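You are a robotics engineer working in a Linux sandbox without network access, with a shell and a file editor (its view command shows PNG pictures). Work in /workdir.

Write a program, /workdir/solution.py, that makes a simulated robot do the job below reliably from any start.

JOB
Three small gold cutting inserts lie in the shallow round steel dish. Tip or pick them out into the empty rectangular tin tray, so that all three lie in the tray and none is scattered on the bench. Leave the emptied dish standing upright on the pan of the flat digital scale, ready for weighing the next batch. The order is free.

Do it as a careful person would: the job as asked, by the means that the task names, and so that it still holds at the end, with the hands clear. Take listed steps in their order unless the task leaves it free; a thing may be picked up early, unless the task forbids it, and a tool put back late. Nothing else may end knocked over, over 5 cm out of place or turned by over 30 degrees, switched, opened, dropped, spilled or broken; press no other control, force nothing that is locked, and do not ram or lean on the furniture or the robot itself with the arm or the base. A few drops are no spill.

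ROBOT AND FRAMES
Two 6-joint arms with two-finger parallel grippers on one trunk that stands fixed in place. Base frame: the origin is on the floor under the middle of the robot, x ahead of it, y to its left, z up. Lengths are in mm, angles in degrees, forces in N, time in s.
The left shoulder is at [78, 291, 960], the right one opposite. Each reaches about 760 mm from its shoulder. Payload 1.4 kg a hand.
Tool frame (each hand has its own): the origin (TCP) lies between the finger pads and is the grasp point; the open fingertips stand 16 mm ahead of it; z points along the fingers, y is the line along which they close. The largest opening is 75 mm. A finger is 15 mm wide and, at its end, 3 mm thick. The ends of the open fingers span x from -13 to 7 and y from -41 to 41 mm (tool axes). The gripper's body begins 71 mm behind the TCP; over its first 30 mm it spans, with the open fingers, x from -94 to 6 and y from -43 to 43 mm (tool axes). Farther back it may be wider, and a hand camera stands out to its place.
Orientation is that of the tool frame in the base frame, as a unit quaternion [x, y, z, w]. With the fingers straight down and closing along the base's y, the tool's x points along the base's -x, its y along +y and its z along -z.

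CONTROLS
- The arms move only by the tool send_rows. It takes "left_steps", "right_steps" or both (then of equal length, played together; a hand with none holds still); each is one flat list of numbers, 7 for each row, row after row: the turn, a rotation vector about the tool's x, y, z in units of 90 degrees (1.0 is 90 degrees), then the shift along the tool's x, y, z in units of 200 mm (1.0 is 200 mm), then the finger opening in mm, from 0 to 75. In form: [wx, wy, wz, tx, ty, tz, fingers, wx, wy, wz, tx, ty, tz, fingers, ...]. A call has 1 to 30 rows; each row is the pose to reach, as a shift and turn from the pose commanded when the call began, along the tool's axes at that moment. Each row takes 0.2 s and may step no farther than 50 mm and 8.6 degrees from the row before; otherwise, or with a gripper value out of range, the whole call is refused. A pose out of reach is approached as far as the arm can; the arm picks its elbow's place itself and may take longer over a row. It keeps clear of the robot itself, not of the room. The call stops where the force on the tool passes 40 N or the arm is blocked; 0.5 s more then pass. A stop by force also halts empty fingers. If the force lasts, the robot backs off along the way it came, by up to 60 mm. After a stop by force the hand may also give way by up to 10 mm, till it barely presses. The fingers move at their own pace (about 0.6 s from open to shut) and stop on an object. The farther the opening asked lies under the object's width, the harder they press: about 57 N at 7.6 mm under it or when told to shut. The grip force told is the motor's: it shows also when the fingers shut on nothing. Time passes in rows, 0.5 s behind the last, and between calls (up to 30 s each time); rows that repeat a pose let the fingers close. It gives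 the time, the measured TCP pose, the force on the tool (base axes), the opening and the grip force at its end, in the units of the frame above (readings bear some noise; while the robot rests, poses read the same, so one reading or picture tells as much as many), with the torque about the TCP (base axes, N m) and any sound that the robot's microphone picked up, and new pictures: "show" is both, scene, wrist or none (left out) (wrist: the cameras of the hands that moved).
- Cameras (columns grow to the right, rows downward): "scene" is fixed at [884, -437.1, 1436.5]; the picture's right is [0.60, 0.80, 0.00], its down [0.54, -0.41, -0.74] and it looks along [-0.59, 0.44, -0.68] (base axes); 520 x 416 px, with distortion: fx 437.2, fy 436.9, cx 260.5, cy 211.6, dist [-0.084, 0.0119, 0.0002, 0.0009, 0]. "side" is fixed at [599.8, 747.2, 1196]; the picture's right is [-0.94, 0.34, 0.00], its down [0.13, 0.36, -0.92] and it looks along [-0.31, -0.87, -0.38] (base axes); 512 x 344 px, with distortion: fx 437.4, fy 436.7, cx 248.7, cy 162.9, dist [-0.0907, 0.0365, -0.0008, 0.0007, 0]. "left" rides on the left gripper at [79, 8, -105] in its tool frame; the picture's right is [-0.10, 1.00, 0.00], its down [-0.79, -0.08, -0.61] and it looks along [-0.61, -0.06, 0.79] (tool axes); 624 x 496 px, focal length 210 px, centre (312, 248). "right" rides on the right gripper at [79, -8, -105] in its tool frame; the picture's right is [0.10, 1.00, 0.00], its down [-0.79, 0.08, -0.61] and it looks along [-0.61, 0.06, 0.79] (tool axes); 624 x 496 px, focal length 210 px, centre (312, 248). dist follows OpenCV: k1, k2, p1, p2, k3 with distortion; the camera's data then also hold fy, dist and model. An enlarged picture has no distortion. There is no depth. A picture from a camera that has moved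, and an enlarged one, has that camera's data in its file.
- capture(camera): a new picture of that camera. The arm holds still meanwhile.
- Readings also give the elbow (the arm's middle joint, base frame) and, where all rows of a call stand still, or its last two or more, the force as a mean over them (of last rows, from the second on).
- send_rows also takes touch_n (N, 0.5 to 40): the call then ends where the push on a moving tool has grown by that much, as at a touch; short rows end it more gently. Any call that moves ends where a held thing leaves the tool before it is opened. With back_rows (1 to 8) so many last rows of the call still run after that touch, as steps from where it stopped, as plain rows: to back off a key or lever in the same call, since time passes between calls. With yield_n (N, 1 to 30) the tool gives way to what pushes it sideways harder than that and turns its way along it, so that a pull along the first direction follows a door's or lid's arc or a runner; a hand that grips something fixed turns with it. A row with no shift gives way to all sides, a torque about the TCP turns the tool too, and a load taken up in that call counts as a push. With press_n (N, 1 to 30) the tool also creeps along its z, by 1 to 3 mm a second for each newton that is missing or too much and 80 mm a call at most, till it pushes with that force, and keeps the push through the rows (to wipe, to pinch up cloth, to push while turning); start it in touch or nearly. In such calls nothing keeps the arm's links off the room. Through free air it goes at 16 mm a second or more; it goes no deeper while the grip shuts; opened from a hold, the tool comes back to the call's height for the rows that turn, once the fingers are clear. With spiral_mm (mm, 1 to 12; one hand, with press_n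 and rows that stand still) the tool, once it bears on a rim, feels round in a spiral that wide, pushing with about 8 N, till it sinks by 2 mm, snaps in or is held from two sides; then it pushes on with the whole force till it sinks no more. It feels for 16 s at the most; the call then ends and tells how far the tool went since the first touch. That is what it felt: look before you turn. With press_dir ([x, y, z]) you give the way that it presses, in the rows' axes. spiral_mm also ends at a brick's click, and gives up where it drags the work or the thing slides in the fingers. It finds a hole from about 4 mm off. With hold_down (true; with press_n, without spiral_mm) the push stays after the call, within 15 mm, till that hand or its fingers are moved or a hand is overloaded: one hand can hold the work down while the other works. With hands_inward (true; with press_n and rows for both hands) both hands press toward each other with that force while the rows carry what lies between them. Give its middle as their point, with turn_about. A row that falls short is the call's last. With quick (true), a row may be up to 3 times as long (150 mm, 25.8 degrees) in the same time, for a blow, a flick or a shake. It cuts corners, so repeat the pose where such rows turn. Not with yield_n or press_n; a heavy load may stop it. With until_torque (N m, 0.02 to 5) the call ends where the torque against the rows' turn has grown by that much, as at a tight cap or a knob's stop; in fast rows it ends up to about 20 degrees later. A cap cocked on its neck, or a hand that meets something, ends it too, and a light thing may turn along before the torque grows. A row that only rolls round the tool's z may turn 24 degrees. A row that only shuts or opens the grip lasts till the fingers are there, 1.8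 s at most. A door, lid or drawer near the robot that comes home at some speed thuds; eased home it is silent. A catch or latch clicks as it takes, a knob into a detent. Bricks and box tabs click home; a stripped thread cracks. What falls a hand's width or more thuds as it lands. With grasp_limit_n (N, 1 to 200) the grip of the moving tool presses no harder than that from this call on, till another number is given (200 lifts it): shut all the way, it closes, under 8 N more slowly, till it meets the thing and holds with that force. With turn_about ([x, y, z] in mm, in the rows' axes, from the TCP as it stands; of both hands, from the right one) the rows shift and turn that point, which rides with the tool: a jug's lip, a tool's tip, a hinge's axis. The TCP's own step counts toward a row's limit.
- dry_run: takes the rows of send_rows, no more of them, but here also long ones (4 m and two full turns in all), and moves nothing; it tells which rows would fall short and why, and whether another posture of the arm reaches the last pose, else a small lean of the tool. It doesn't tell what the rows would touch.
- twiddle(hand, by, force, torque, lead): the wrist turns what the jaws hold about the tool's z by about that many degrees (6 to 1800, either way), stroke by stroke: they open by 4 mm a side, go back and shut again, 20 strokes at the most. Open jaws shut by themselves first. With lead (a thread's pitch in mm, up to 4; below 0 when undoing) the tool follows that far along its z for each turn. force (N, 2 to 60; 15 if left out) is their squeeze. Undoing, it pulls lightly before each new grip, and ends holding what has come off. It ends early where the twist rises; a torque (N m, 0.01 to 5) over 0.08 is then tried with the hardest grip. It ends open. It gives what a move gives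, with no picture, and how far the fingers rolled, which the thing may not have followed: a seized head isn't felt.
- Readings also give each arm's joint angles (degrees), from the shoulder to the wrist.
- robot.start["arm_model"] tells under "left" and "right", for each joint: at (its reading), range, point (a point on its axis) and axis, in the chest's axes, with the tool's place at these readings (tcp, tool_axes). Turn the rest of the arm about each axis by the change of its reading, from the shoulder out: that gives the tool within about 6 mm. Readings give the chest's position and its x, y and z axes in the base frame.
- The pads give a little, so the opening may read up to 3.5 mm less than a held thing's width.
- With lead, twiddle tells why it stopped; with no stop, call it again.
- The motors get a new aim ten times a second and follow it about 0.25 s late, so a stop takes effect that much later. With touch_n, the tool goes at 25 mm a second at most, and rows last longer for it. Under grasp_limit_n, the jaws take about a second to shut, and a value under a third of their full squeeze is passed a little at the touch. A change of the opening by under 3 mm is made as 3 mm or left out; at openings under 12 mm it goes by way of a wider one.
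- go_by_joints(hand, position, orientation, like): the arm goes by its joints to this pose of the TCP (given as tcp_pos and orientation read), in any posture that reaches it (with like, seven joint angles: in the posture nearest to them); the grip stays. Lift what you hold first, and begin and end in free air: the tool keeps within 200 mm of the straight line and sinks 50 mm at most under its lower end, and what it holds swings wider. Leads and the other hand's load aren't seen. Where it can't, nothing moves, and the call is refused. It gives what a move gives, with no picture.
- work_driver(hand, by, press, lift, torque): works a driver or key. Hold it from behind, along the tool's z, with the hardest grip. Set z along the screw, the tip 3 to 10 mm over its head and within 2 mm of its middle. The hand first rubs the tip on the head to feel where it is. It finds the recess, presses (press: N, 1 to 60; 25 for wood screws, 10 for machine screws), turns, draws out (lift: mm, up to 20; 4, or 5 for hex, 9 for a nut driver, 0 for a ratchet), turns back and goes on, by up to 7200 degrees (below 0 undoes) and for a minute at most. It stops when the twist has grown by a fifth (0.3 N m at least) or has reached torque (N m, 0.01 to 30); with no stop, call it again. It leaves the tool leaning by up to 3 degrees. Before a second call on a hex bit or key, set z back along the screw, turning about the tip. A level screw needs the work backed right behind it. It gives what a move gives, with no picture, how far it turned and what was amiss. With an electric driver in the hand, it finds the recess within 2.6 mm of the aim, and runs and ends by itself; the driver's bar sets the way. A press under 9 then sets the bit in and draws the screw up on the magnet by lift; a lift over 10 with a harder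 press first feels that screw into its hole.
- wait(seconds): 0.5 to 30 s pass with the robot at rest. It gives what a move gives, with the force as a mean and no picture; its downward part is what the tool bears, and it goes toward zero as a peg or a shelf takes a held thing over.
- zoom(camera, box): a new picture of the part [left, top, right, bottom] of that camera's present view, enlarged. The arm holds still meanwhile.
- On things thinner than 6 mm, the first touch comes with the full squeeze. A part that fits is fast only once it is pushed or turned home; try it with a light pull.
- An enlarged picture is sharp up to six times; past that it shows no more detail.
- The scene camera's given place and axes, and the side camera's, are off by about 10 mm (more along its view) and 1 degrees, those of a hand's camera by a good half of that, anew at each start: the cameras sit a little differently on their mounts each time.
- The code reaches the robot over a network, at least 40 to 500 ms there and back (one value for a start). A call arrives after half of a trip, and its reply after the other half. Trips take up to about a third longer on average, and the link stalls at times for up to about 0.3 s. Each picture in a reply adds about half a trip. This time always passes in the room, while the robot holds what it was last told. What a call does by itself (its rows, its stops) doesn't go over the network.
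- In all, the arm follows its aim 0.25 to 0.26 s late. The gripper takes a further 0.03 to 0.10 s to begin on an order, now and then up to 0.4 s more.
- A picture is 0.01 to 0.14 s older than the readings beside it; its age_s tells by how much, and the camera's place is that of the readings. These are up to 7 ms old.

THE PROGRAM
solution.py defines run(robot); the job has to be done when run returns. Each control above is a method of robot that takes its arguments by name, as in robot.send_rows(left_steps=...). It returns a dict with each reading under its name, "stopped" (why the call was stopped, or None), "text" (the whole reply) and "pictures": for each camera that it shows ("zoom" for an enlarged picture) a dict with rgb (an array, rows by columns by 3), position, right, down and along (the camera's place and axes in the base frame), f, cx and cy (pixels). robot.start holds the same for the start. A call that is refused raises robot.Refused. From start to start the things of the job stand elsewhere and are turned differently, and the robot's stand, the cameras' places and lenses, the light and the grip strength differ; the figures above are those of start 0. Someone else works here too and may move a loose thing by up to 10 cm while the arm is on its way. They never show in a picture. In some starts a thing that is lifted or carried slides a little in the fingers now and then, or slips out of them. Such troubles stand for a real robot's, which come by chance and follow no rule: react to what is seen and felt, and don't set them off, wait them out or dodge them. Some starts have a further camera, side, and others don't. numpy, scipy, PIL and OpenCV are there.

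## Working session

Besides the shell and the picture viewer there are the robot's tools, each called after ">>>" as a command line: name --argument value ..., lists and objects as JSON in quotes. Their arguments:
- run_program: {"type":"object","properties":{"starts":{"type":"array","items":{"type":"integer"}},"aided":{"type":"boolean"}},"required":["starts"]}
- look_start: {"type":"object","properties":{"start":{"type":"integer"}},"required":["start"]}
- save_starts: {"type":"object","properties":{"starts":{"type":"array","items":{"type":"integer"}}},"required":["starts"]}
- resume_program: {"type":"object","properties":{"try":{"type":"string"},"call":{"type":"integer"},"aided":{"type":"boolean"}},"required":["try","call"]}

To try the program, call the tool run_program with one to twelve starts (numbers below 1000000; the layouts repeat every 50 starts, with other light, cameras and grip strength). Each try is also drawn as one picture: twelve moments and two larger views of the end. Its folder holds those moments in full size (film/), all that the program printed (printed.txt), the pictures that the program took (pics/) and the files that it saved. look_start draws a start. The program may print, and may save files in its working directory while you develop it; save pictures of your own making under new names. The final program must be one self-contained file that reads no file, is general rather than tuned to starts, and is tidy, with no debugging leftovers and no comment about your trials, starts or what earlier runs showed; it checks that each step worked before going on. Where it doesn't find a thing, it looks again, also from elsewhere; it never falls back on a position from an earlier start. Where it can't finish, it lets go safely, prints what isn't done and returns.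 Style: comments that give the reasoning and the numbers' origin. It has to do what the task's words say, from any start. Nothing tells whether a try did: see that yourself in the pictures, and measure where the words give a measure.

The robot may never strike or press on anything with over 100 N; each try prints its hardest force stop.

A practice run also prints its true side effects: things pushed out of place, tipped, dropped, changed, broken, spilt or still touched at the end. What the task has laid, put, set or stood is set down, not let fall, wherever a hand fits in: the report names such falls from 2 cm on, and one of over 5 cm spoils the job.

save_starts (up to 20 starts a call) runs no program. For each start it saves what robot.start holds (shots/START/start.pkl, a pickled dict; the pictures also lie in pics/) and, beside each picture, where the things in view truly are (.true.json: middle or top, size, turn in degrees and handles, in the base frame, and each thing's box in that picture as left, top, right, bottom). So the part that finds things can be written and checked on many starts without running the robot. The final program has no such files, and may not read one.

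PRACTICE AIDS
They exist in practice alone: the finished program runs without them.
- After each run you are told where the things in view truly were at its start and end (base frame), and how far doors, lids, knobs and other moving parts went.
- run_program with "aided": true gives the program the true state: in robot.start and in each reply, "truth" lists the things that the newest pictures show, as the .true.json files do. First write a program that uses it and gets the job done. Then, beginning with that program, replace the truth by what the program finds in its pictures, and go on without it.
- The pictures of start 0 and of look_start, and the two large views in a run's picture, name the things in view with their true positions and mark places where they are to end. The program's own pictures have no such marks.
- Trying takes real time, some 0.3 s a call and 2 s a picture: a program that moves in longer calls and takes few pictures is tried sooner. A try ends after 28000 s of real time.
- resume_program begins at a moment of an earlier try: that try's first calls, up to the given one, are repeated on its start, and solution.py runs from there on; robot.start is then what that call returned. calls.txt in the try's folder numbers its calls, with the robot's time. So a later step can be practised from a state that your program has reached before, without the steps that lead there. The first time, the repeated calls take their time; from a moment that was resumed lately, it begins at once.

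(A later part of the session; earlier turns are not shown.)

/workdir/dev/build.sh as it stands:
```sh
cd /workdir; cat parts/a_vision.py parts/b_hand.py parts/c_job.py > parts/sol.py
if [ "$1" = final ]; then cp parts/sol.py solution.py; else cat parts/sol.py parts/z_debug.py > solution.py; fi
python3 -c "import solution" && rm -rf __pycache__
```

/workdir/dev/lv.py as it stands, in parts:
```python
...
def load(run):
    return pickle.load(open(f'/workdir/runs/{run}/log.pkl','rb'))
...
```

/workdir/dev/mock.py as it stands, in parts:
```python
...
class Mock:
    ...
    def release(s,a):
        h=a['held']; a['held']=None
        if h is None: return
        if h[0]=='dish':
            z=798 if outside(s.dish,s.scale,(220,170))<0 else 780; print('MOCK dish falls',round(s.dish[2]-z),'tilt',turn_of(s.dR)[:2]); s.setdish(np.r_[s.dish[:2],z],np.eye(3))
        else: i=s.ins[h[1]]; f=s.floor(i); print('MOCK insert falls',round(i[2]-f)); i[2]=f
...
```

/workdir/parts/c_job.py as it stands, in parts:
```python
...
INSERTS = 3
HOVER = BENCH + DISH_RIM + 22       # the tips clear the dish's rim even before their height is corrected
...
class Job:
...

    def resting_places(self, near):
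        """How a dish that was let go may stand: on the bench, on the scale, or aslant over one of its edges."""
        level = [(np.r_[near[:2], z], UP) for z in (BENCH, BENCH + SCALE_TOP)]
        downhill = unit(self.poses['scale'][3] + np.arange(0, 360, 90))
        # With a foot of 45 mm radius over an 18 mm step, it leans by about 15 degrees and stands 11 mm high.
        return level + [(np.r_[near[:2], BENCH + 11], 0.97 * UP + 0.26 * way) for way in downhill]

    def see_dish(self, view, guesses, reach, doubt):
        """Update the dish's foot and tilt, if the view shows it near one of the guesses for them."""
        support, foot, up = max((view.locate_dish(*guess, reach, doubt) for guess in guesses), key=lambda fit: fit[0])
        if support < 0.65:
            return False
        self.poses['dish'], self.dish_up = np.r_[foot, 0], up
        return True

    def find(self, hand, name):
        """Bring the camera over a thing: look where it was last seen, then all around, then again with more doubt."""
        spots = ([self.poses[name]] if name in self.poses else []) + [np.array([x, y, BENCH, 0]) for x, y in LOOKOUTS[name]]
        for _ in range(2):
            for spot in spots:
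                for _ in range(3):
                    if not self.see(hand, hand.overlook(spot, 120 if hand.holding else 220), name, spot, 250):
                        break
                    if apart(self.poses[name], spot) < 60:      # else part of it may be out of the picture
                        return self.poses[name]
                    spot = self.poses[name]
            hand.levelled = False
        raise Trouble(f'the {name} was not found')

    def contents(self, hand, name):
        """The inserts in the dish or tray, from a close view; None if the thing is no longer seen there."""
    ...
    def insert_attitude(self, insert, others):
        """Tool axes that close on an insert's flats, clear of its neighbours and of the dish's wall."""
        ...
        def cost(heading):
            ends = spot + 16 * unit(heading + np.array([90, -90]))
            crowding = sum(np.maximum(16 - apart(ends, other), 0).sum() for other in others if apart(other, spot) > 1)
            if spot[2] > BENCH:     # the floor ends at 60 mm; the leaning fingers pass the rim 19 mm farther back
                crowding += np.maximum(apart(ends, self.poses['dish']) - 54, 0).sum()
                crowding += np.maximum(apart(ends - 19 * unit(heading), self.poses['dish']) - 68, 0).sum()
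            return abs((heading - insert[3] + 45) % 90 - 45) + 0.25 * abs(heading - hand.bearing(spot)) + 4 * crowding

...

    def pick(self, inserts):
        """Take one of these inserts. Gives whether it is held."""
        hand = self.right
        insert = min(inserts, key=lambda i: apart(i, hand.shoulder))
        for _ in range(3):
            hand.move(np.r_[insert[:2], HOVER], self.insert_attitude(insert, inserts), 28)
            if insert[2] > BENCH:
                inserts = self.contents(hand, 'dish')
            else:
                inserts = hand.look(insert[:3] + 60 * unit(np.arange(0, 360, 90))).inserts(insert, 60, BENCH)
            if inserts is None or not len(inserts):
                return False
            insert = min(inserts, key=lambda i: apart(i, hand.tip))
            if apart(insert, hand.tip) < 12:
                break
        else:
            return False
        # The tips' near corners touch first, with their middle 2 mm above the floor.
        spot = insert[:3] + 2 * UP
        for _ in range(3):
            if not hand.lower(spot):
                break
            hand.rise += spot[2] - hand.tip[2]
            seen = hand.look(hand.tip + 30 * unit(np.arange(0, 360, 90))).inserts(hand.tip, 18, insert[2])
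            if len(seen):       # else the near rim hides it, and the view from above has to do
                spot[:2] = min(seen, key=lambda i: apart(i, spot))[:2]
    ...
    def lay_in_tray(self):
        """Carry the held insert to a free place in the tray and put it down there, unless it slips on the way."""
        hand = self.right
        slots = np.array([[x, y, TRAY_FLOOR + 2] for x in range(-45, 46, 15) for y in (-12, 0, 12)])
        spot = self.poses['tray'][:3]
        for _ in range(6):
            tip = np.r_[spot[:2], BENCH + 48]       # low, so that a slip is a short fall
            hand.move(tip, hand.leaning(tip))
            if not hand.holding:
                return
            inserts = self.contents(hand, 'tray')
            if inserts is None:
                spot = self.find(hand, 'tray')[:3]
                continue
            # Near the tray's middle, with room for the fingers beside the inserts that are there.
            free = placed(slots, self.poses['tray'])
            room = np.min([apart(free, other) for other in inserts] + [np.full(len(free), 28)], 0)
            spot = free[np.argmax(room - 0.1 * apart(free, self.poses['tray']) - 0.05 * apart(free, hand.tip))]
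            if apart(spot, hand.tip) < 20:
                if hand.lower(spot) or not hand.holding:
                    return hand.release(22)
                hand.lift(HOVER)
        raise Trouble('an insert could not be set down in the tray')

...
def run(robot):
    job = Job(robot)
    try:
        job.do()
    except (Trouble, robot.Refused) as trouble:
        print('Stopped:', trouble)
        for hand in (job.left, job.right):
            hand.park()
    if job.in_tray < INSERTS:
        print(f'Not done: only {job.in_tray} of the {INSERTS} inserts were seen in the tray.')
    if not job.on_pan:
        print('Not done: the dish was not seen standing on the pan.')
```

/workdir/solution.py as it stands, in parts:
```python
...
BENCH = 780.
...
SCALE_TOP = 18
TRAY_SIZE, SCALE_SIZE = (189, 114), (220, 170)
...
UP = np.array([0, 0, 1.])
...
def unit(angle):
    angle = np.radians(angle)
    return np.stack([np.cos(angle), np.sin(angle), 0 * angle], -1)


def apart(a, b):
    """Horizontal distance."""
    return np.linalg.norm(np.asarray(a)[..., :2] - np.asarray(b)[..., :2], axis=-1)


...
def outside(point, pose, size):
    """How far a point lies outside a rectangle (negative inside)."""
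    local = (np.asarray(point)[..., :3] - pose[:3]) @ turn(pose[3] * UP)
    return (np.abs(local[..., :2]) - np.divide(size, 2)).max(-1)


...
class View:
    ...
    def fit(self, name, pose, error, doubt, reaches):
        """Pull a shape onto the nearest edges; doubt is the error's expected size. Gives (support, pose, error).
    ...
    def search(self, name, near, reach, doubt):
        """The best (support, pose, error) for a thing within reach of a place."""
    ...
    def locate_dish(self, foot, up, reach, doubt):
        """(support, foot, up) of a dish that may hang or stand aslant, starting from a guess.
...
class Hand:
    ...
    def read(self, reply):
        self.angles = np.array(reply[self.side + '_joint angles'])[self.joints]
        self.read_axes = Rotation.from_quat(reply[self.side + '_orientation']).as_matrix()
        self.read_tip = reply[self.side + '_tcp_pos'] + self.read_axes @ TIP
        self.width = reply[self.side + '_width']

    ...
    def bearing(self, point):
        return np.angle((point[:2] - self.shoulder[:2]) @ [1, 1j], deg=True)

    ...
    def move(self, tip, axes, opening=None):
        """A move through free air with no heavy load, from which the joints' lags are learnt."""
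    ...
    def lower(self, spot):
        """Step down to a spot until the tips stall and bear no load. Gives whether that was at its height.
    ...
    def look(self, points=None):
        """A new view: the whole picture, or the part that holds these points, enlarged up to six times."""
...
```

```bash
cd /workdir; sed -n '/FAULT/,$p' runs/014_start5032/out.txt | cut -c1-170 | grep -v 'search dish \[0. 0. 0. 0.\] 250' | head -90
```

```text
FAULT dish drop
#127 grip 40 -> None tip [515.4 -18.3 840.4] press -6.8 w 39.9 rise 3.4 lean 31 elb 58 
#128 shift [ 0.   0.  23.2] -> True tip [521.9 -24.  874.7] press -8.4 w 39.9 rise 3.4 lean 34 elb 56 
#129 grip 0 -> None tip [522.5 -24.1 877.4] press -2.9 w 0.0 rise 3.4 lean 35 elb 56 
> steer_dish l [431.7 148.1 816. ] 25 R
#130 shift [-64.3 225.9  -0.5] R 10 False -> True tip [453.6 202.6 869.3] press 1.1 w 0.0 rise 3.4 lean 35 elb 112 
#130 steer_dish l [431.7 148.1 816. ] 25 R -> False  
#130 carry_to_pan l -> False  
#131 grip 36 -> None tip [453.7 203.4 869.5] press 1.2 w 36.0 rise 3.4 lean 35 elb 112 
#132 shift [ 0.   0.  56.2] -> True tip [450.5 204.6 924.2] press -0.0 w 36.0 rise 3.4 lean 40 elb 112 
> find l dish
#133 move [ 304.3  199.7 1000. ] R 60 -> True tip [ 302.9  199.3 1001.5] press 1.0 w 60.1 rise 3.4 lean 20 elb 106 
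#134 see_dish -> False foot [426.4 149.5 808.3] up [ 0.6 -0.4] 
#135 move [ 372.6   76.7 1000. ] R 60 -> True tip [371.9  78.3 999.7] press 0.8 w 60.1 rise 3.4 lean 20 elb 78 
#136 see_dish -> True foot [491.5 -59.9 794.2] up [-13.4   0.4] 
#137 move [ 390.1   24.6 1000. ] R 60 -> True tip [388.2  23.7 999.1] press 2.4 w 60.1 rise 3.4 lean 20 elb 62 
#138 see_dish -> True foot [479.5 -66.  783.5] up [-0.5  1.3] 
#138 find l dish -> [479.5 -66.  783.5   0. ]  
> find l scale
#139 move [ 334.   182.9 1000. ] R 60 -> True tip [334.2 181.  999.2] press -0.8 w 60.1 rise 3.4 lean 20 elb 100 
#140 search scale [455.4 130.9 780.    0.4] 250 (1.50,1.50,5) -> (0.84,[456.3 131.5 780.    0.8],[-0.1  0.   0.4])  [L66]
#140 find l scale -> [456.3 131.5 780.    0.8]  
> take_dish l
#141 move [517.   -8.1 852.5] R 36 -> True tip [519.5  -9.1 853.5] press -5.1 w 36.0 rise 3.8 lean 33 elb 66 
#142 search dish [0. 0. 0. 0.] 130 (4,4,10) -> (0.78,[-0.3 -2.2 -0.   1.1],[0.3 0.7 0.1])  [L67]
#142 see_dish -> True foot [480.1 -68.6 783.2] up [-1.3  1.6] 
#143 shift [ -2.3  -1.9 -26.1] -> True tip [514.8 -12.7 830.4] press 3.8 w 36.0 rise 3.8 lean 32 elb 67 
#144 shift [  2.9   1.1 -23. ] -> True tip [517.8  -9.9 806.7] press 2.1 w 36.0 rise 3.8 lean 31 elb 66 
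#145 search dish [0. 0. 0. 0.] 30 (1.50,1.50,5) -> (0.75,[2.2 4.8 0.  2.9],[-0.5 -0.7 -0.3])  [L68]
#145 see_dish -> True foot [482.  -63.6 783.3] up [-0.5  1.1] 
#146 grip 0 -> None tip [516.8 -12.8 809.6] press 1.6 w 4.2 rise 3.8 lean 32 elb 66 
#146 take_dish l -> True  
> carry_to_pan l
#147 shift [ 0.  0. 35.] R 10 False -> True tip [512.7  -2.  821.2] press -18.2 w 3.8 rise 3.8 lean 28 elb 63 
#148 search dish [0. 0. 0. 0.] 30 (6,6,10) -> (0.74,[-1.9 -0.7  0.   0.4],[-3.3  3.3 -2.2])  [L69]
#148 see_dish -> True foot [477.5 -50.6 790.1] up [-2.5 -5.5] 
> steer_dish l [482.  -63.6 816. ] 25
#149 shift [  5.8 -10.3  19.5] R 10 False -> True tip [518.5  -8.5 842.7] press -11.7 w 3.8 rise 3.8 lean 31 elb 57 
#150 search dish [0. 0. 0. 0.] 30 (6,6,10) -> (0.73,[-0.1 -0.   0.  -2.6],[-0.3  0.2 -0.2])  [L70]
#150 see_dish -> True foot [482.5 -59.  815.8] up [-1.2 -1.8] 
#150 steer_dish l [482.  -63.6 816. ] 25 -> True  
> steer_dish l [432.6 148.7 816. ] 25 R
#151 shift [-67.6 217.5  -2.2] R 10 False -> True tip [448.3 206.1 843.4] press -8.4 w 3.8 rise 3.8 lean 32 elb 112 
#152 search dish [0. 0. 0. 0.] 30 (6,6,10) -> (0.72,[0.4 0.9 0.  0. ],[-0.6  0.8 -1.2])  [L71]
#152 see_dish -> True foot [431.2 146.8 819.3] up [-1.2 -0.4] 
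#152 steer_dish l [432.6 148.7 816. ] 25 R -> True  
#153 search scale [456.3 131.5 780.    0.8] 130 (1.50,1.50,5) -> (0.76,[454.1 126.8 780.    1. ],[-0.1  0.1 -0. ])  [L72]
> steer_dish l [472.1 127.1 811. ] 8
#154 shift [ 41.4 -19.4  -9.1] R 10 False -> True tip [487.5 187.4 834.6] press -7.3 w 3.8 rise 3.8 lean 31 elb 100 
#155 search dish [0. 0. 0. 0.] 30 (6,6,10) -> (0.73,[-0.7  1.8  0.  -4.2],[ 0.3 -0.4 -0.2])  [L73]
#155 see_dish -> True foot [468.7 129.8 811.8] up [0.6 0. ] 
#155 steer_dish l [472.1 127.1 811. ] 8 -> True  
#155 carry_to_pan l -> True  
#156 shift [ 3.4 -2.7 -7.8] -> True tip [490.6 185.1 826. ] press -8.2 w 3.8 rise 3.8 lean 31 elb 100 
#157 shift [ 0.2 -0.3 -3. ] -> True tip [492.6 184.1 825.1] press -5.9 w 3.8 rise 3.8 lean 32 elb 100 
#158 shift [-0.  0. -3.] -> True tip [493.4 184.1 824.5] press -4.2 w 3.8 rise 3.8 lean 32 elb 100 
#159 shift [-0.  0. -3.] -> True tip [495.1 183.6 823.7] press -4.9 w 3.8 rise 3.8 lean 32 elb 99 
#160 shift [-0.  0. -3.] -> True tip [495.1 183.4 823.5] press -1.9 w 3.8 rise 3.8 lean 32 elb 99 
#161 shift [-0.  0. -3.] -> True tip [495.3 183.5 822.9] press 0.6 w 3.8 rise 3.8 lean 32 elb 99 
#162 shift [-0.  0. -3.] -> True tip [496.5 183.1 822.5] press 3.0 w 3.8 rise 3.8 lean 32 elb 99 
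#162 lower [490.9 184.7 820.8] -> True tip [496.5 183.1 822.5] press 3.0 w 3.8 rise 3.8 lean 32 elb 99 
#163 shift [0. 0. 3.] -> True tip [496.6 182.9 823.3] press 0.8 w 3.8 rise 3.8 lean 32 elb 99 
#164 grip 36 -> None tip [498.8 179.3 824.7] press 2.4 w 35.8 rise 3.8 lean 33 elb 99 
#165 shift [ 0.   0.  57.4] -> True tip [499.6 178.  879.8] press -2.4 w 35.8 rise 3.8 lean 37 elb 99 
> find l dish
#166 move [ 346.9  180.6 1000. ] R 60 -> True tip [345.7 178.2 997.3] press -1.0 w 59.8 rise 3.8 lean 20 elb 98 
#167 see_dish -> True foot [491.8 120.2 788.4] up [-2.1  2.1] 
#167 find l dish -> [491.8 120.2 788.4   0. ]  
#168 search scale [454.1 126.8 780.    1. ] 130 (1.50,1.50,5) -> (0.85,[455.1 130.2 780.    0.7],[-0.1  0.   0.8])  [L80]
> find l scale
#169 move [ 333.9  182.4 1000. ] R 60 -> True tip [332.2 181.8 999.5] press 1.2 w 59.8 rise 4.6 lean 20 elb 100 
#170 search scale [455.1 130.2 780.    0.7] 250 (1.50,1.50,5) -> (0.85,[455.6 129.9 780.    0.6],[0.  0.1 0. ])  [L81]
#170 find l scale -> [455.6 129.9 780.    0.6]  
> take_dish l
#171 move [507.5 188.3 856.5] R 36 -> True tip [505.2 188.6 857.3] press 1.5 w 35.8 rise 4.6 lean 25 elb 86 
#172 search dish [0. 0. 0. 0.] 130 (4,4,10) -> (0.75,[-9.5  1.4  0.   6.6],[ -0.2  -1.5 -12.4])  [L82]
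#172 see_dish -> True foot [480.3 122.3 800.7] up [-0.6  1.9] 
#173 shift [ -7.    0.7 -13.6] -> True tip [499.8 189.6 843.4] press -0.3 w 35.8 rise 4.6 lean 23 elb 86 
#174 shift [ -1.5  -1.  -19.7] -> True tip [499.7 188.  824.6] press 0.6 w 35.8 rise 4.6 lean 22 elb 86 
#175 search dish [0. 0. 0. 0.] 30 (1.50,1.50,5) -> (0.74,[-1.9 -0.7  0.  -1.5],[-0.7  0.1 -0.3])  [L83]
#175 see_dish -> True foot [478.5 121.8 800.3] up [-0.8  1.3] 
#176 grip 0 -> None tip [495.5 184.  829.5] press 4.7 w 2.9 rise 4.6 lean 23 elb 85 
#176 take_dish l -> True  
> carry_to_pan l
#177 shift [ 0.  0. 35.] R 10 False -> True tip [491.9 191.8 843.9] press -10.9 w 2.5 rise 4.6 lean 20 elb 82 
#178 search dish [0. 0. 0. 0.] 30 (6,6,10) -> (0.77,[ 0.9  0.2  0.  -1.2],[-5.7 -0.3 -4.4])  [L84]
#178 see_dish -> True foot [475.1 134.6 810. ] up [ 0.9 -7.8] 
> steer_dish l [478.5 121.8 816. ] 25
#179 shift [ 2.9 -8.7 -1.8] R 10 False -> True tip [497.3 187.2 842.5] press -10.7 w 2.5 rise 4.6 lean 26 elb 85 
#180 search dish [0. 0. 0. 0.] 30 (6,6,10) -> (0.75,[-0.2  0.6  0.  -3.5],[-0.4  0.4 -1.2])  [L85]
```

```bash
cd /workdir; sed -n '/FAULT dish belief 2/,$p' runs/014_start7034/out.txt | cut -c1-170 | grep -v 'shift \[.*-3. \]' | head -100; echo ======; sed -n '/FAULT/,$p' runs/014_start6033/out.txt | cut -c1-170 | grep -v 'shift \[.*-3. \]' | head -60
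```

```text
FAULT dish belief 2
> take_dish l
#131 move [429.8  83.3 850. ] R 36 -> True tip [429.8  84.1 849.8] press -0.7 w 35.8 rise 4.9 lean 22 elb 91 
#132 search dish [0. 0. 0. 0.] 130 (4,4,10) -> (0.29,[ -26.2 -124.9   -0.    -3.3],[5.  5.5 5.9])  [L51]
#132 see_dish -> False foot [393.3  25.9 780. ] up [0. 0.] 
#132 take_dish l -> False  
> find l dish
#133 move [ 291.4  109.8 1000. ] R 60 -> True tip [291.4 108.6 999.5] press -1.1 w 60.2 rise 4.9 lean 20 elb 98 
#134 search dish [393.3  25.9 780.    4.7] 250 (1.50,1.50,5) -> (0.49,[462.5 -15.8 780.    1.4],[0.  0.  0.3])  [L52]
#135 move [ 372.6   76.7 1000. ] R 60 -> True tip [373.5  76.3 999.3] press -2.6 w 60.2 rise 4.9 lean 20 elb 76 
#136 search dish [480.   0. 780.   0.] 250 (1.50,1.50,5) -> (0.71,[482.4 -12.2 780.    4.1],[ 0.6  0.7 -1.5])  [L53]
#136 find l dish -> [482.4 -12.2 780.    4.1]  
> find l scale
#137 move [ 329.   221.7 1000. ] R 60 -> True tip [ 328.1  221.  1000. ] press 1.5 w 60.2 rise 3.3 lean 20 elb 103 
#138 search scale [455.7 184.8 780.   -0.4] 250 (1.50,1.50,5) -> (0.82,[454.6 183.9 780.   -0.5],[-0.5 -0.2  2.3])  [L54]
#138 find l scale -> [454.6 183.9 780.   -0.5]  
> take_dish l
#139 move [515.9  47.  850. ] R 36 -> True tip [517.   48.2 850.5] press 1.4 w 35.8 rise 5.7 lean 26 elb 63 
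#140 search dish [0. 0. 0. 0.] 130 (4,4,10) -> (0.78,[-2.8 -5.7  0.   0.6],[ 1.1  1.7 -0.8])  [L55]
#140 see_dish -> True foot [481.7 -19.2 780.9] up [-1.7  1.1] 
#141 shift [ -3.1  -7.3 -24.7] -> True tip [515.8  38.3 827.8] press 1.5 w 35.8 rise 5.7 lean 25 elb 63 
#142 shift [ -1.3   2.2 -22. ] -> True tip [515.1  42.  806.3] press 0.2 w 35.8 rise 5.7 lean 24 elb 63 
#143 search dish [0. 0. 0. 0.] 30 (1.50,1.50,5) -> (0.76,[ 0.7  4.7  0.  -7.1],[-0.1 -0.4 -2. ])  [L56]
#143 see_dish -> True foot [482.3 -14.4 783.1] up [-1.3  1. ] 
#144 grip 0 -> None tip [512.8  38.5 810.9] press 3.5 w 4.5 rise 5.7 lean 25 elb 62 
#144 take_dish l -> True  
> carry_to_pan l
#145 shift [ 0.  0. 35.] R 10 False -> True tip [508.7  48.9 824.1] press -12.4 w 4.2 rise 5.7 lean 21 elb 59 
#146 search dish [0. 0. 0. 0.] 30 (6,6,10) -> (0.74,[-1.6 -2.4  0.   0.7],[-5.5  3.1 -2.9])  [L57]
#146 see_dish -> True foot [478.1  -2.2 790.1] up [-3.2 -7.6] 
> steer_dish l [482.3 -14.4 816. ] 25
#147 shift [ 5.8 -8.2 17. ] R 10 False -> True tip [515.2  41.3 843.6] press -12.6 w 4.2 rise 5.7 lean 26 elb 52 
#148 search dish [0. 0. 0. 0.] 30 (6,6,10) -> (0.74,[-0.2 -0.1  0.  -1. ],[-0.7 -0.  -0.5])  [L58]
#148 see_dish -> True foot [483.1 -13.1 817. ] up [-0.5 -1.9] 
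#148 steer_dish l [482.3 -14.4 816. ] 25 -> True  
> steer_dish l [429.3 196.  816. ] 25 R
#150 search dish [0. 0. 0. 0.] 30 (6,6,10) -> (0.73,[ 0.2  1.9 -0.  -4.2],[ 0.5  0.  -0.9])  [L59]
#150 see_dish -> True foot [426.7 196.1 818.3] up [-0.5  0.5] 
#150 steer_dish l [429.3 196.  816. ] 25 R -> True  
#151 search scale [454.6 183.9 780.   -0.5] 130 (1.50,1.50,5) -> (0.77,[451.2 178.2 780.  360. ],[-0.1 -0.  -0.7])  [L60]
> steer_dish l [469.2 178.2 811. ] 8
#152 shift [ 42.7 -18.1  -6.8] R 10 False -> True tip [479.6 238.6 835.7] press -5.3 w 3.5 rise 5.0 lean 27 elb 96 
#153 search dish [0. 0. 0. 0.] 30 (6,6,10) -> (0.73,[ 1.5 -1.7 -0.  -2.2],[-0.2  0.   2.6])  [L61]
#153 see_dish -> True foot [470.9 175.6 810.1] up [-0.5  0.1] 
#153 steer_dish l [469.2 178.2 811. ] 8 -> True  
#153 carry_to_pan l -> True  
#154 shift [-1.7  2.6 -6.1] -> True tip [478.7 241.6 831.5] press -6.0 w 3.5 rise 5.0 lean 27 elb 95 
#157 shift [-0. -0. -3.] -> True tip [481.2 242.1 826.1] press -4.5 w 3.5 rise 5.0 lean 27 elb 95 
#158 shift [-0. -0. -3.] -> True tip [482.9 242.3 825.3] press -1.7 w 3.5 rise 5.0 lean 27 elb 95 
#159 shift [-0. -0. -3.] -> True tip [482.9 242.  824.9] press 1.5 w 3.5 rise 5.0 lean 27 elb 95 
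#160 shift [-0. -0. -3.] -> True tip [482.8 241.9 824.4] press 3.9 w 3.5 rise 5.0 lean 27 elb 95 
#160 lower [477.9 241.3 823.5] -> True tip [482.8 241.9 824.4] press 3.9 w 3.5 rise 5.0 lean 27 elb 95 
#161 shift [0.  0.  3.9] -> True tip [481.5 241.9 825.2] press 0.5 w 3.5 rise 5.0 lean 27 elb 95 
#162 grip 36 -> None tip [482.  238.4 826.5] press 1.8 w 35.5 rise 5.0 lean 28 elb 95 
#163 shift [ 0.   0.  56.8] -> True tip [484.9 235.4 882.8] press -1.0 w 35.5 rise 5.0 lean 32 elb 94 
> find l dish
#164 move [ 344.6  213.9 1000. ] R 60 -> True tip [345.6 213.6 999.4] press -0.6 w 59.5 rise 5.0 lean 20 elb 99 
#165 search dish [0. 0. 0. 0.] 250 (4,4,6) -> (0.76,[-1.7  6.7  0.  -2. ],[ 1.2  3.8 -1.9])  [L62]
#165 search dish [0. 0. 0. 0.] 250 (4,4,6) -> (0.76,[ 2.7  6.1 -0.  -2.2],[0.8 0.6 0.8])  [L63]
#165 search dish [0. 0. 0. 0.] 250 (4,4,6) -> (0.56,[-29.6  -1.1  -0.    2.4],[-4.   4.5  2. ])  [L64]
#165 search dish [0. 0. 0. 0.] 250 (4,4,6) -> (0.74,[  4.7 -28.6  -0.   -0.8],[-7.5  1.4  0.4])  [L65]
#165 search dish [0. 0. 0. 0.] 250 (4,4,6) -> (0.77,[45.5  5.  -0.  -0.1],[ 1.1 -6.   1.7])  [L66]
#165 search dish [0. 0. 0. 0.] 250 (4,4,6) -> (0.62,[20.9 24.  -0.   2.9],[ 3.5 -5.1  3.1])  [L67]
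#165 see_dish -> True foot [493.4 175.9 785.1] up [-8.9  1.1] 
#165 find l dish -> [493.4 175.9 785.1   0. ]  
#166 search scale [451.2 178.2 780.  360. ] 130 (1.50,1.50,5) -> (0.84,[455.3 181.6 780.   -0.5],[-0.3 -0.   1.9])  [L68]
> find l scale
#167 move [ 328.8  219.5 1000. ] R 60 -> True tip [ 329.4  219.2 1000. ] press 0.1 w 59.5 rise 6.9 lean 20 elb 103 
#168 search scale [455.3 181.6 780.   -0.5] 250 (1.50,1.50,5) -> (0.84,[453.9 181.4 780.   -0.5],[-0.1  0.3 -0.3])  [L69]
#168 find l scale -> [453.9 181.4 780.   -0.5]  
> take_dish l
#169 move [493.1 244.4 854.6] R 36 -> True tip [494.3 244.6 857.2] press 3.9 w 35.5 rise 6.6 lean 31 elb 103 
#170 search dish [0. 0. 0. 0.] 130 (4,4,10) -> (0.72,[-7.8 -0.6  0.  -5.7],[  0.5  -6.  -11.1])  [L70]
#170 see_dish -> True foot [477.3 174.9 796.9] up [-3.   1.7] 
#171 shift [ -8.7  -1.2 -16.8] -> True tip [485.  242.7 837.8] press -0.0 w 35.5 rise 6.6 lean 28 elb 103 
#172 shift [  1.7   0.1 -17.3] -> True tip [489.9 241.9 821.6] press -0.3 w 35.5 rise 6.6 lean 28 elb 102 
#173 shift [-3.2  0.9 -1.1] -> True tip [486.6 244.1 819.8] press -1.4 w 35.5 rise 6.6 lean 27 elb 102 
#174 search dish [0. 0. 0. 0.] 30 (1.50,1.50,5) -> (0.74,[-2.6 -1.1  0.   0. ],[-0.3 -0.7 -1.6])  [L71]
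#174 see_dish -> True foot [474.4 174.  798.2] up [-2.3  1.3] 
#175 grip 0 -> None tip [483.  239.7 824.8] press 2.2 w 3.5 rise 6.6 lean 28 elb 102 
#175 take_dish l -> True  
> carry_to_pan l
#176 shift [ 0.  0. 35.] R 10 False -> True tip [476.2 249.1 843.7] press -9.0 w 3.2 rise 6.6 lean 24 elb 99 
#177 search dish [0. 0. 0. 0.] 30 (6,6,10) -> (0.71,[-2.   3.7  0.   0.1],[-4.5 -1.  -6.6])  [L72]
#177 see_dish -> True foot [465.  190.4 815.8] up [ 0.6 -6.4] 
> steer_dish l [474.4 174.  816. ] 25
#178 shift [  9.1 -13.6  -6.5] R 10 False -> True tip [486.7 237.3 839.1] press -8.9 w 3.2 rise 6.6 lean 28 elb 99 
#179 search dish [0. 0. 0. 0.] 30 (6,6,10) -> (0.72,[-0.4  0.8  0.  -0.8],[-0.4  0.1 -1. ])  [L73]
#179 see_dish -> True foot [475.9 177.1 817.3] up [-0.6 -1.3] 
#179 steer_dish l [474.4 174.  816. ] 25 -> True  
> steer_dish l [428.6 193.7 816. ] 25 R
#180 shift [-47.9  17.2  -2.8] R 10 False -> True tip [439.  254.2 834.3] press -11.5 w 3.2 rise 6.6 lean 28 elb 112 
#181 search dish [0. 0. 0. 0.] 30 (6,6,10) -> (0.70,[ 0.1  0.8  0.  -1.2],[-0.3 -0.3 -0.6])  [L74]
#181 see_dish -> True foot [428.8 194.3 814.1] up [ 0.5 -0.6] 
#181 steer_dish l [428.6 193.7 816. ] 25 R -> True  
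#182 search scale [453.9 181.4 780.   -0.5] 130 (1.50,1.50,5) -> (0.80,[452.9 179.1 780.  359.7],[ 0.3 -0.5 -0.7])  [L75]
> steer_dish l [470.9 179.  811. ] 8
#183 shift [ 41.9 -15.1  -3.7] R 10 False -> True tip [479.9 239.7 832.1] press -8.7 w 3.2 rise 5.9 lean 29 elb 102 
#184 search dish [0. 0. 0. 0.] 30 (6,6,10) -> (0.71,[-0.1  0.7  0.  -2.8],[-0.6  0.1  0. ])  [L76]
#184 see_dish -> True foot [469.6 180.5 812.5] up [-0.2 -0.6] 
======
FAULT dish drop
> steer_dish l [422.3  21.9 816. ] 15
#118 shift [-11.5  79.   -3.2] R 10 False -> True tip [465.3  65.9 845. ] press -7.3 w 2.4 rise 5.4 lean 29 elb 75 
#119 search dish [0. 0. 0. 0.] 30 (6,6,10) -> (0.75,[-5.1  0.7 -0.  -1.1],[-5.  -4.5  7.6])  [L47]
#119 see_dish -> True foot [421.   18.8 813. ] up [ 3.6 -3.5] 
#120 shift [-0.7  5.   2.8] R 10 False -> True tip [462.5  73.8 840.4] press -17.6 w 2.4 rise 5.4 lean 31 elb 83 
#121 search dish [0. 0. 0. 0.] 30 (6,6,10) -> (0.73,[ 0.  -1.8 -0.  -1.3],[0.  0.6 0.9])  [L48]
#121 see_dish -> True foot [419.9  23.9 806.8] up [ 0.4 -1.4] 
#122 shift [ 2.2 -1.1  8.2] R 10 False -> True tip [464.8  73.5 850.2] press -13.7 w 2.4 rise 5.4 lean 33 elb 83 
#123 search dish [0. 0. 0. 0.] 30 (6,6,10) -> (0.76,[ 0.6 -0.1 -0.  -1.9],[ 0.1 -0.6  0.6])  [L49]
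#123 see_dish -> True foot [422.8  22.6 817.2] up [0.2 0.1] 
#123 steer_dish l [422.3  21.9 816. ] 15 -> True  
#124 grip 40 -> None tip [463.8  67.2 859.9] press -5.5 w 40.2 rise 5.4 lean 35 elb 83 
#125 shift [ 0.   0.  24.5] -> True tip [465.3  66.5 884.9] press -6.2 w 40.2 rise 5.4 lean 37 elb 83 
#126 grip 0 -> None tip [465.   66.2 884.8] press -6.3 w 0.0 rise 5.4 lean 37 elb 83 
> steer_dish l [378.7 151.  816. ] 25 R
#127 shift [-61.  139.6  -0.9] R 10 False -> True tip [407.  205.7 888.2] press -0.8 w 0.0 rise 5.4 lean 37 elb 118 
#127 steer_dish l [378.7 151.  816. ] 25 R -> False  
#127 carry_to_pan l -> False  
#128 grip 36 -> None tip [405.9 206.6 887.6] press -0.2 w 36.0 rise 5.4 lean 37 elb 118 
#129 shift [ 0.   0.  54.8] -> True tip [400.9 206.8 939.1] press -2.1 w 36.0 rise 5.4 lean 42 elb 118 
> find l dish
#130 move [ 269.   203.7 1000. ] R 60 -> True tip [267.9 204.6 998.3] press 0.3 w 60.0 rise 5.4 lean 10 elb 103 
#131 search dish [0. 0. 0. 0.] 250 (4,4,6) -> (0.38,[-28.7 -47.4   0.   -3.5],[-0.2 -0.7 -0. ])  [L50]
#131 search dish [0. 0. 0. 0.] 250 (4,4,6) -> (0.40,[-50.4   5.5   0.    2.8],[ 1.4  1.4 -1.9])  [L51]
#131 search dish [0. 0. 0. 0.] 250 (4,4,6) -> (0.36,[-62.3   0.6   0.    2.8],[-1.   0.5 -0.5])  [L52]
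#131 search dish [0. 0. 0. 0.] 250 (4,4,6) -> (0.34,[-35.    9.3  -0.   -1. ],[ 1.6 -1.2  0.7])  [L53]
#131 search dish [0. 0. 0. 0.] 250 (4,4,6) -> (0.34,[-27.8   1.5  -0.   -0.2],[-1.4  0.7  1.3])  [L54]
#131 search dish [0. 0. 0. 0.] 250 (4,4,6) -> (0.35,[-34.1 -42.4  -0.    1. ],[-2.1 -1.7  0.7])  [L55]
#131 see_dish -> False foot [383.2 151.2 819.6] up [-1.4 -0.2] 
#132 move [ 372.6   76.7 1000. ] R 60 -> True tip [ 373.7   76.4 1001. ] press 0.1 w 60.0 rise 5.4 lean 20 elb 76 
#133 search dish [0. 0. 0. 0.] 250 (4,4,6) -> (0.73,[-64.   -2.4   0.   -0.2],[-3.9  2.6 -1.1])  [L56]
#133 search dish [0. 0. 0. 0.] 250 (4,4,6) -> (0.75,[-64.6  -6.3  -0.   -1.7],[-6.7  1.5  3.3])  [L57]
#133 search dish [0. 0. 0. 0.] 250 (4,4,6) -> (0.65,[-93.3   4.7  -0.    2. ],[-8.3  7.1  4.6])  [L58]
#133 search dish [0. 0. 0. 0.] 250 (4,4,6) -> (0.63,[-53.6 -38.   -0.   -1.6],[-12.2  -0.2   5.2])  [L59]
#133 search dish [0. 0. 0. 0.] 250 (4,4,6) -> (0.69,[-23.7  -4.6   0.    1.7],[-3.4 -6.7 -0.2])  [L60]
#133 search dish [0. 0. 0. 0.] 250 (4,4,6) -> (0.79,[-60.4  25.7  -0.   -0.9],[ 0.4 -0.8  0.7])  [L61]
#133 see_dish -> True foot [417.   23.8 796.8] up [  0.9 -14.5] 
#134 move [ 312.6  104.6 1000. ] R 60 -> True tip [313.2 101.7 999.9] press -0.5 w 60.0 rise 5.4 lean 20 elb 94 
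#135 search dish [0. 0. 0. 0.] 250 (4,4,6) -> (0.68,[ -4.8 -25.2  -0.   -0.5],[-4.   3.5  0. ])  [L62]
#135 search dish [0. 0. 0. 0.] 250 (4,4,6) -> (0.68,[ -2.3 -23.2  -0.    1.1],[-5.6  1.1  1.9])  [L63]
#135 search dish [0. 0. 0. 0.] 250 (4,4,6) -> (0.70,[-30.9 -33.9  -0.   -1. ],[-10.6   8.8   0.7])  [L64]
#135 search dish [0. 0. 0. 0.] 250 (4,4,6) -> (0.56,[-12.7 -20.    0.    0.1],[-0.7  3.8 -1.8])  [L65]
#135 search dish [0. 0. 0. 0.] 250 (4,4,6) -> (0.67,[ 34.  -31.   -0.   -0.4],[-4.5 -5.8  2.7])  [L66]
#135 search dish [0. 0. 0. 0.] 250 (4,4,6) -> (0.78,[5.  1.6 0.  5.9],[ 1.2 -1.  -0.4])  [L67]
#135 see_dish -> True foot [419.   21.4 791.7] up [  1.1 -13.7] 
#135 find l dish -> [419.   21.4 791.7   0. ]  
#136 search scale [401.5 131.8 780.    0.5] 130 (1.50,1.50,5) -> (0.84,[401.5 133.9 780.    0.3],[0.2 0.1 0.4])  [L68]
> find l scale
#137 move [ 282.8  191.6 1000. ] R 60 -> True tip [ 281.1  191.4 1000.3] press 0.9 w 60.0 rise 5.8 lean 10 elb 99 
#138 search scale [401.5 133.9 780.    0.3] 250 (1.50,1.50,5) -> (0.85,[401.4 136.1 780.    0.7],[ 0.2  0.1 -1.1])  [L69]
#138 find l scale -> [401.4 136.1 780.    0.7]  
> take_dish l
#139 move [455.3  61.5 872.9] R 36 -> True tip [453.1  61.6 873.5] press 2.4 w 36.0 rise 4.7 lean 14 elb 66 
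#140 search dish [0. 0. 0. 0.] 130 (4,4,10) -> (0.83,[-1.6  2.3  0.   3. ],[-0.6  1.1 -4.4])  [L70]
#140 see_dish -> True foot [418.8  23.5 795.4] up [ -0.1 -14.3] 
#141 shift [  0.4   7.3 -19.9] -> True tip [457.   67.9 854.1] press 0.9 w 36.0 rise 4.7 lean 12 elb 65 
#142 shift [ -3.5   5.9 -19.9] -> True tip [456.3  72.9 836.1] press 1.7 w 36.0 rise 4.7 lean 10 elb 65 
#143 shift [-2.8  1.  -1.9] -> True tip [450.2  76.3 832.1] press 0.8 w 36.0 rise 4.7 lean 9 elb 65 
#144 search dish [0. 0. 0. 0.] 30 (1.50,1.50,5) -> (0.79,[0.9 3.6 0.  3.6],[ 0.  -0.4 -0.8])  [L71]
```

```bash
cd /workdir; cp -r parts parts_bak_014; python3 - <<'E'
p='parts/c_job.py'; s=open(p).read()
old=s[s.index("    def resting_places(self, near):"):s.index("    def find(self, hand, name):")]
new='''    def resting_places(self, near):
        """How a dish that was let go may stand: on the bench, on the scale, or aslant over one of its edges."""
        level = [(np.r_[near[:2], z], UP) for z in (BENCH, BENCH + SCALE_TOP)]
        downhill = unit(self.poses['scale'][3] + np.arange(0, 360, 90))
        # With a foot of 45 mm radius over an 18 mm step, it leans by about 15 degrees and stands 11 mm high.
        return level + [(np.r_[near[:2], BENCH + 11], 0.97 * UP + 0.26 * way) for way in downhill]

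    def resting_height(self, foot):
        return BENCH + np.interp(outside(foot, self.poses['scale'], SCALE_SIZE), [0, 45, 65], [SCALE_TOP, 9, 0])

    def see_dish(self, view, guesses, reach, doubt):
        """Update the dish's foot and tilt, if the view shows it near one of the guesses for them.

        A lower, farther dish looks much like a higher, nearer one, so a height that cannot be counts against a fit.
        """
        support, foot, up = max((view.locate_dish(*guess, reach, doubt) for guess in guesses),
                                key=lambda fit: fit[0] - 0.005 * abs(fit[1][2] - self.resting_height(fit[1])))
        if support < 0.65:
            return False
        self.poses['dish'], self.dish_up = np.r_[foot, 0], up
        return True

'''
s=s.replace(old,new)
old=s[s.index("    def pick(self, inserts):"):s.index("        # The tips' near corners touch first")]
new='''    def hover_over(self, insert, inserts):
        """Bring the open fingers over one of these inserts. Gives its place as judged from there, or None."""
        hand = self.right
        for _ in range(3):
            hand.move(np.r_[insert[:2], HOVER], self.insert_attitude(insert, inserts), 28)
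            if insert[2] > BENCH:
                in_dish = insert - np.r_[self.poses['dish'][:2], 0, 0]
                inserts = self.contents(hand, 'dish')
                # From here the rim hides some 25 mm of the floor behind it; an insert there rides with the dish.
                if inserts is not None and np.linalg.norm(in_dish[:2] - 25 * unit(hand.bearing(insert))[:2]) > 62:
                    inserts = [in_dish + np.r_[self.poses['dish'][:2], 0, 0], *inserts]
            else:
                inserts = hand.look(insert[:3] + 60 * unit(np.arange(0, 360, 90))).inserts(insert, 60, BENCH)
            if inserts is None or not len(inserts):
                return None
            insert = min(inserts, key=lambda i: apart(i, hand.tip))
            if apart(insert, hand.tip) < 12:
                return insert
        return None

    def pick(self, inserts):
        """Take one of these inserts. Gives whether it is held."""
        hand = self.right
        insert = self.hover_over(min(inserts, key=lambda i: apart(i, hand.shoulder)), inserts)
        if insert is None:
            return False
'''
s=s.replace(old,new)
s=s.replace('''                if hand.lower(spot) or not hand.holding:
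                    return hand.release(22)
''','''                if hand.lower(spot) or not hand.holding:
                    self.in_tray += hand.holding
                    return hand.release(22)
''')
s=s.replace("print(f'Not done: only {job.in_tray} of the {INSERTS} inserts were seen in the tray.')","print(f'Not done: only {job.in_tray} of the {INSERTS} inserts are in the tray.')")
open(p,'w').write(s)
E
sh dev/build.sh; cat dev/faults.py >> solution.py; python3 -c "import solution"; rm -rf __pycache__; sed -n 1,200p dev/mock.py | head -60
```

```text
import sys,os; sys.path[:0]=['/workdir/dev','/workdir']
import numpy as np, cv2, importlib
import solution as S
from solution import turn,turn_of,unit,apart,placed,outside,ring,TIP,UP,Rotation
from truth import load,get
class Refused(Exception): pass
class Mock:
    Refused=Refused
    def __init__(s,n,event=None):
        s.start,T=load(n); s.event=event; s.calls=0; s.fired=set()
        g=lambda k:get(T,k)[0]
        d=g('steel parts dish')['centre']; s.dish=np.array([d[0],d[1],780.]); s.dR=np.eye(3)
        t=g('tin tray'); s.tray=np.array([*t['centre'][:2],780.,t['yaw']]); s.scale=np.array([d[0]-30,d[1]+200,780.,0])
        s.ins=[np.r_[s.dish+[x,y,14],45.] for x,y in((-15,22),(-15,-22),(24,0))]
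        s.H={k:S.Hand(s,k) for k in('left','right')}; s.st={k:dict(q=h.angles,tip=h.forward(h.angles)[0],R=h.forward(h.angles)[1],w=75.,held=None) for k,h in s.H.items()}
        for k,a in s.st.items(): a['ctip'],a['cR']=a['tip'],a['R']
        s.skew=turn([2,-3,1]); s.rise=-5
    def true(s,a): return a['tip']+s.rise*UP,a['R']@s.skew
    def floor(s,p):
        if apart(p,s.dish)<62: return s.dish[2]+14
        if apart(p,s.dish)<75: return s.dish[2]+15
        if outside(p,s.tray,(180,105))<0: return 784
        if outside(p,s.scale,(220,170))<0: return 798
        return 780
    def release(s,a):
        h=a['held']; a['held']=None
        if h is None: return
        if h[0]=='dish':
            z=798 if outside(s.dish,s.scale,(220,170))<0 else 780; print('MOCK dish falls',round(s.dish[2]-z),'tilt',turn_of(s.dR)[:2]); s.setdish(np.r_[s.dish[:2],z],np.eye(3))
        else: i=s.ins[h[1]]; f=s.floor(i); print('MOCK insert falls',round(i[2]-f)); i[2]=f
    def setdish(s,p,R=np.eye(3)):
        for i in s.ins:
            if apart(i,s.dish)<63 and abs(i[2]-s.dish[2]-14)<3: i[:3]+=p-s.dish
        s.dish,s.dR=np.array(p,float),R
    def send_rows(s,left_steps=None,right_steps=None,**kw):
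        k='left' if left_steps else 'right'; a=s.st[k]; h=s.H[k]; rows=np.reshape(left_steps or right_steps,(-1,7)); assert 0<len(rows)<=30
        p0,R0=a['ctip']-a['cR']@TIP,a['cR']; last=np.zeros(6); stopped=None; s.calls+=1
        for r in rows:
            if np.linalg.norm(r[3:6]-last[3:])*200>50 or np.linalg.norm(turn_of(turn(r[:3]*90)@turn(last[:3]*90).T))>8.6: raise Refused('step too long')
            last=r[:6]; a['cR']=R0@turn(r[:3]*90); a['ctip']=p0+R0@r[3:6]*200+a['cR']@TIP
            q=h.inverse(a['ctip'],a['cR'],a['q'])[0]; sl=np.array([.15,.7,.5,.35,.2,.2]); a['f']=np.clip(a.get('f',q),q-sl,q+sl)
            tip,R,_=h.forward(a['f']); H=a['held']
            if H and H[0]=='dish':
                tip=tip-15*UP; foot=tip+s.rise*UP+R@s.skew@H[1]; fl=798 if outside(foot,s.scale,(300,250))<0 and apart(foot,H[3])>30 else H[3][2]
                if fl-foot[2]>0 and s.dish[2]<fl-1: print('MOCK dish hits scale',fl-foot[2])
                tip=tip+max(0,fl-foot[2])*UP
            else: tip=tip+max(0,s.floor(tip)+2-tip[2]-s.rise)*UP
            a['q']=h.inverse(tip,R,a['f'],True)[0]; a['tip'],a['R'],_=h.forward(a['q']); tip,R=s.true(a)
            if H and H[0]=='dish': s.setdish(tip+R@H[1],R@H[2])
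            elif H: s.ins[H[1]][:3]=tip+R@H[2]
            if r[6]>a['w']+1: s.release(a); a['w']=r[6]
            elif not H and r[6]<a['w']:
                a['w']=r[6]
                if r[6]==0:
                    for j,i in enumerate(s.ins):
                        d=(i[:3]-tip)@R
                        if abs(d[0])<6 and abs(d[1])<8 and abs(i[2]-tip[2])<5: a['held']=('ins',j,d*[1,0,1]); a['w']=11.4; print('MOCK insert offset',d)
                    if abs(apart(tip,s.dish)-69)<12 and 15<tip[2]-s.dish[2]<36: a['held']=('dish',(s.dish-tip)@R,turn([-5,0,0])@R.T,s.dish.copy()); a['w']=4.5; print('MOCK dish grip',apart(tip,s.dish),tip[2]-s.dish[2])
            if s.event and s.event(s,k,a): stopped='slip'; a['ctip'],a['cR']=a['tip'],a['R']; break
        o={'stopped':stopped,'text':stopped or ''}
```

```bash
cd /workdir; sed -i 's/for other in others if apart(other, spot) > 1)/for other in others if apart(other, spot) > 8)/' parts/c_job.py; sh dev/build.sh; cat dev/faults.py >> solution.py; python3 -c "import solution"; rm -rf __pycache__; python3 - <<'E'
import sys,glob,re,pickle,numpy as np
sys.path[:0]=['/workdir/dev','/workdir/parts']
from lv import *
# re-judge every set-down view of the logs with the new rule
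for run in sorted(glob.glob('/workdir/runs/01[34]_*')):
    txt=open(run+'/out.txt').read().splitlines(); L=pickle.load(open(run+'/log.pkl','rb'))
    ks=[int(re.search(r'\[L(\d+)\]',l)[1]) for l in txt if 'search dish [0. 0. 0. 0.] 250' in l]
    if not ks: continue
    for g in range(0,len(ks),6):
        rows=[]
        for k in ks[g:g+6]:
            name,d,a,(sup,pose,err)=L[k]; rows.append((round(float(sup),2),err.round(1)))
        print(run[-12:],[f'{s} z{-e[2]:+.0f}' for s,e in rows[:2]],[s for s,e in rows[2:]])
E
```

```text
013_start163 ['0.77 z+3', '0.78 z-0'] [0.69, 0.75, 0.75, 0.62]
013_start214 ['0.66 z-0', '0.64 z-1'] [0.55, 0.59, 0.61, 0.59]
013_start369 ['0.76 z+2', '0.76 z-2'] [0.56, 0.74, 0.73, 0.61]
013_start420 ['0.8 z+3', '0.8 z-0'] [0.58, 0.76, 0.77, 0.62]
013_start522 ['0.77 z+3', '0.77 z-1'] [0.63, 0.75, 0.73, 0.6]
013_start573 ['0.82 z+3', '0.81 z+1'] [0.59, 0.8, 0.79, 0.65]
013_start624 ['0.78 z+3', '0.78 z-1'] [0.66, 0.77, 0.74, 0.59]
013_start675 ['0.8 z+3', '0.81 z-1'] [0.7, 0.78, 0.76, 0.76]
013_start726 ['0.79 z+2', '0.78 z-2'] [0.67, 0.78, 0.74, 0.64]
013_start778 ['0.76 z+3', '0.77 z-1'] [0.59, 0.76, 0.75, 0.61]
14_start1029 ['0.79 z+2', '0.79 z-2'] [0.68, 0.77, 0.74, 0.61]
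14_start3031 ['0.81 z+2', '0.82 z-1'] [0.71, 0.79, 0.78, 0.64]
14_start5032 ['0.56 z-0', '0.33 z+1'] [0.55, 0.45, 0.36, 0.49]
14_start5032 ['0.73 z-0', '0.71 z-2'] [0.56, 0.7, 0.74, 0.6]
14_start5032 ['0.74 z+1', '0.73 z-3'] [0.61, 0.72, 0.71, 0.63]
14_start5032 ['0.72 z+1', '0.71 z+0'] [0.53, 0.69, 0.7, 0.57]
14_start5032 ['0.75 z+2', '0.75 z-2'] [0.55, 0.74, 0.72, 0.62]
14_start6033 ['0.38 z+0', '0.4 z+2'] [0.36, 0.34, 0.34, 0.35]
14_start6033 ['0.73 z+1', '0.75 z-3'] [0.65, 0.63, 0.69, 0.79]
14_start6033 ['0.68 z-0', '0.68 z-2'] [0.7, 0.56, 0.67, 0.78]
14_start6033 ['0.77 z+2', '0.76 z-2'] [0.6, 0.76, 0.74, 0.61]
14_start7034 ['0.76 z+2', '0.76 z-1'] [0.56, 0.74, 0.77, 0.62]
14_start7034 ['0.74 z+1', '0.74 z+1'] [0.56, 0.73, 0.74, 0.62]
14_start7034 ['0.74 z+2', '0.73 z-1'] [0.53, 0.71, 0.72, 0.59]
```

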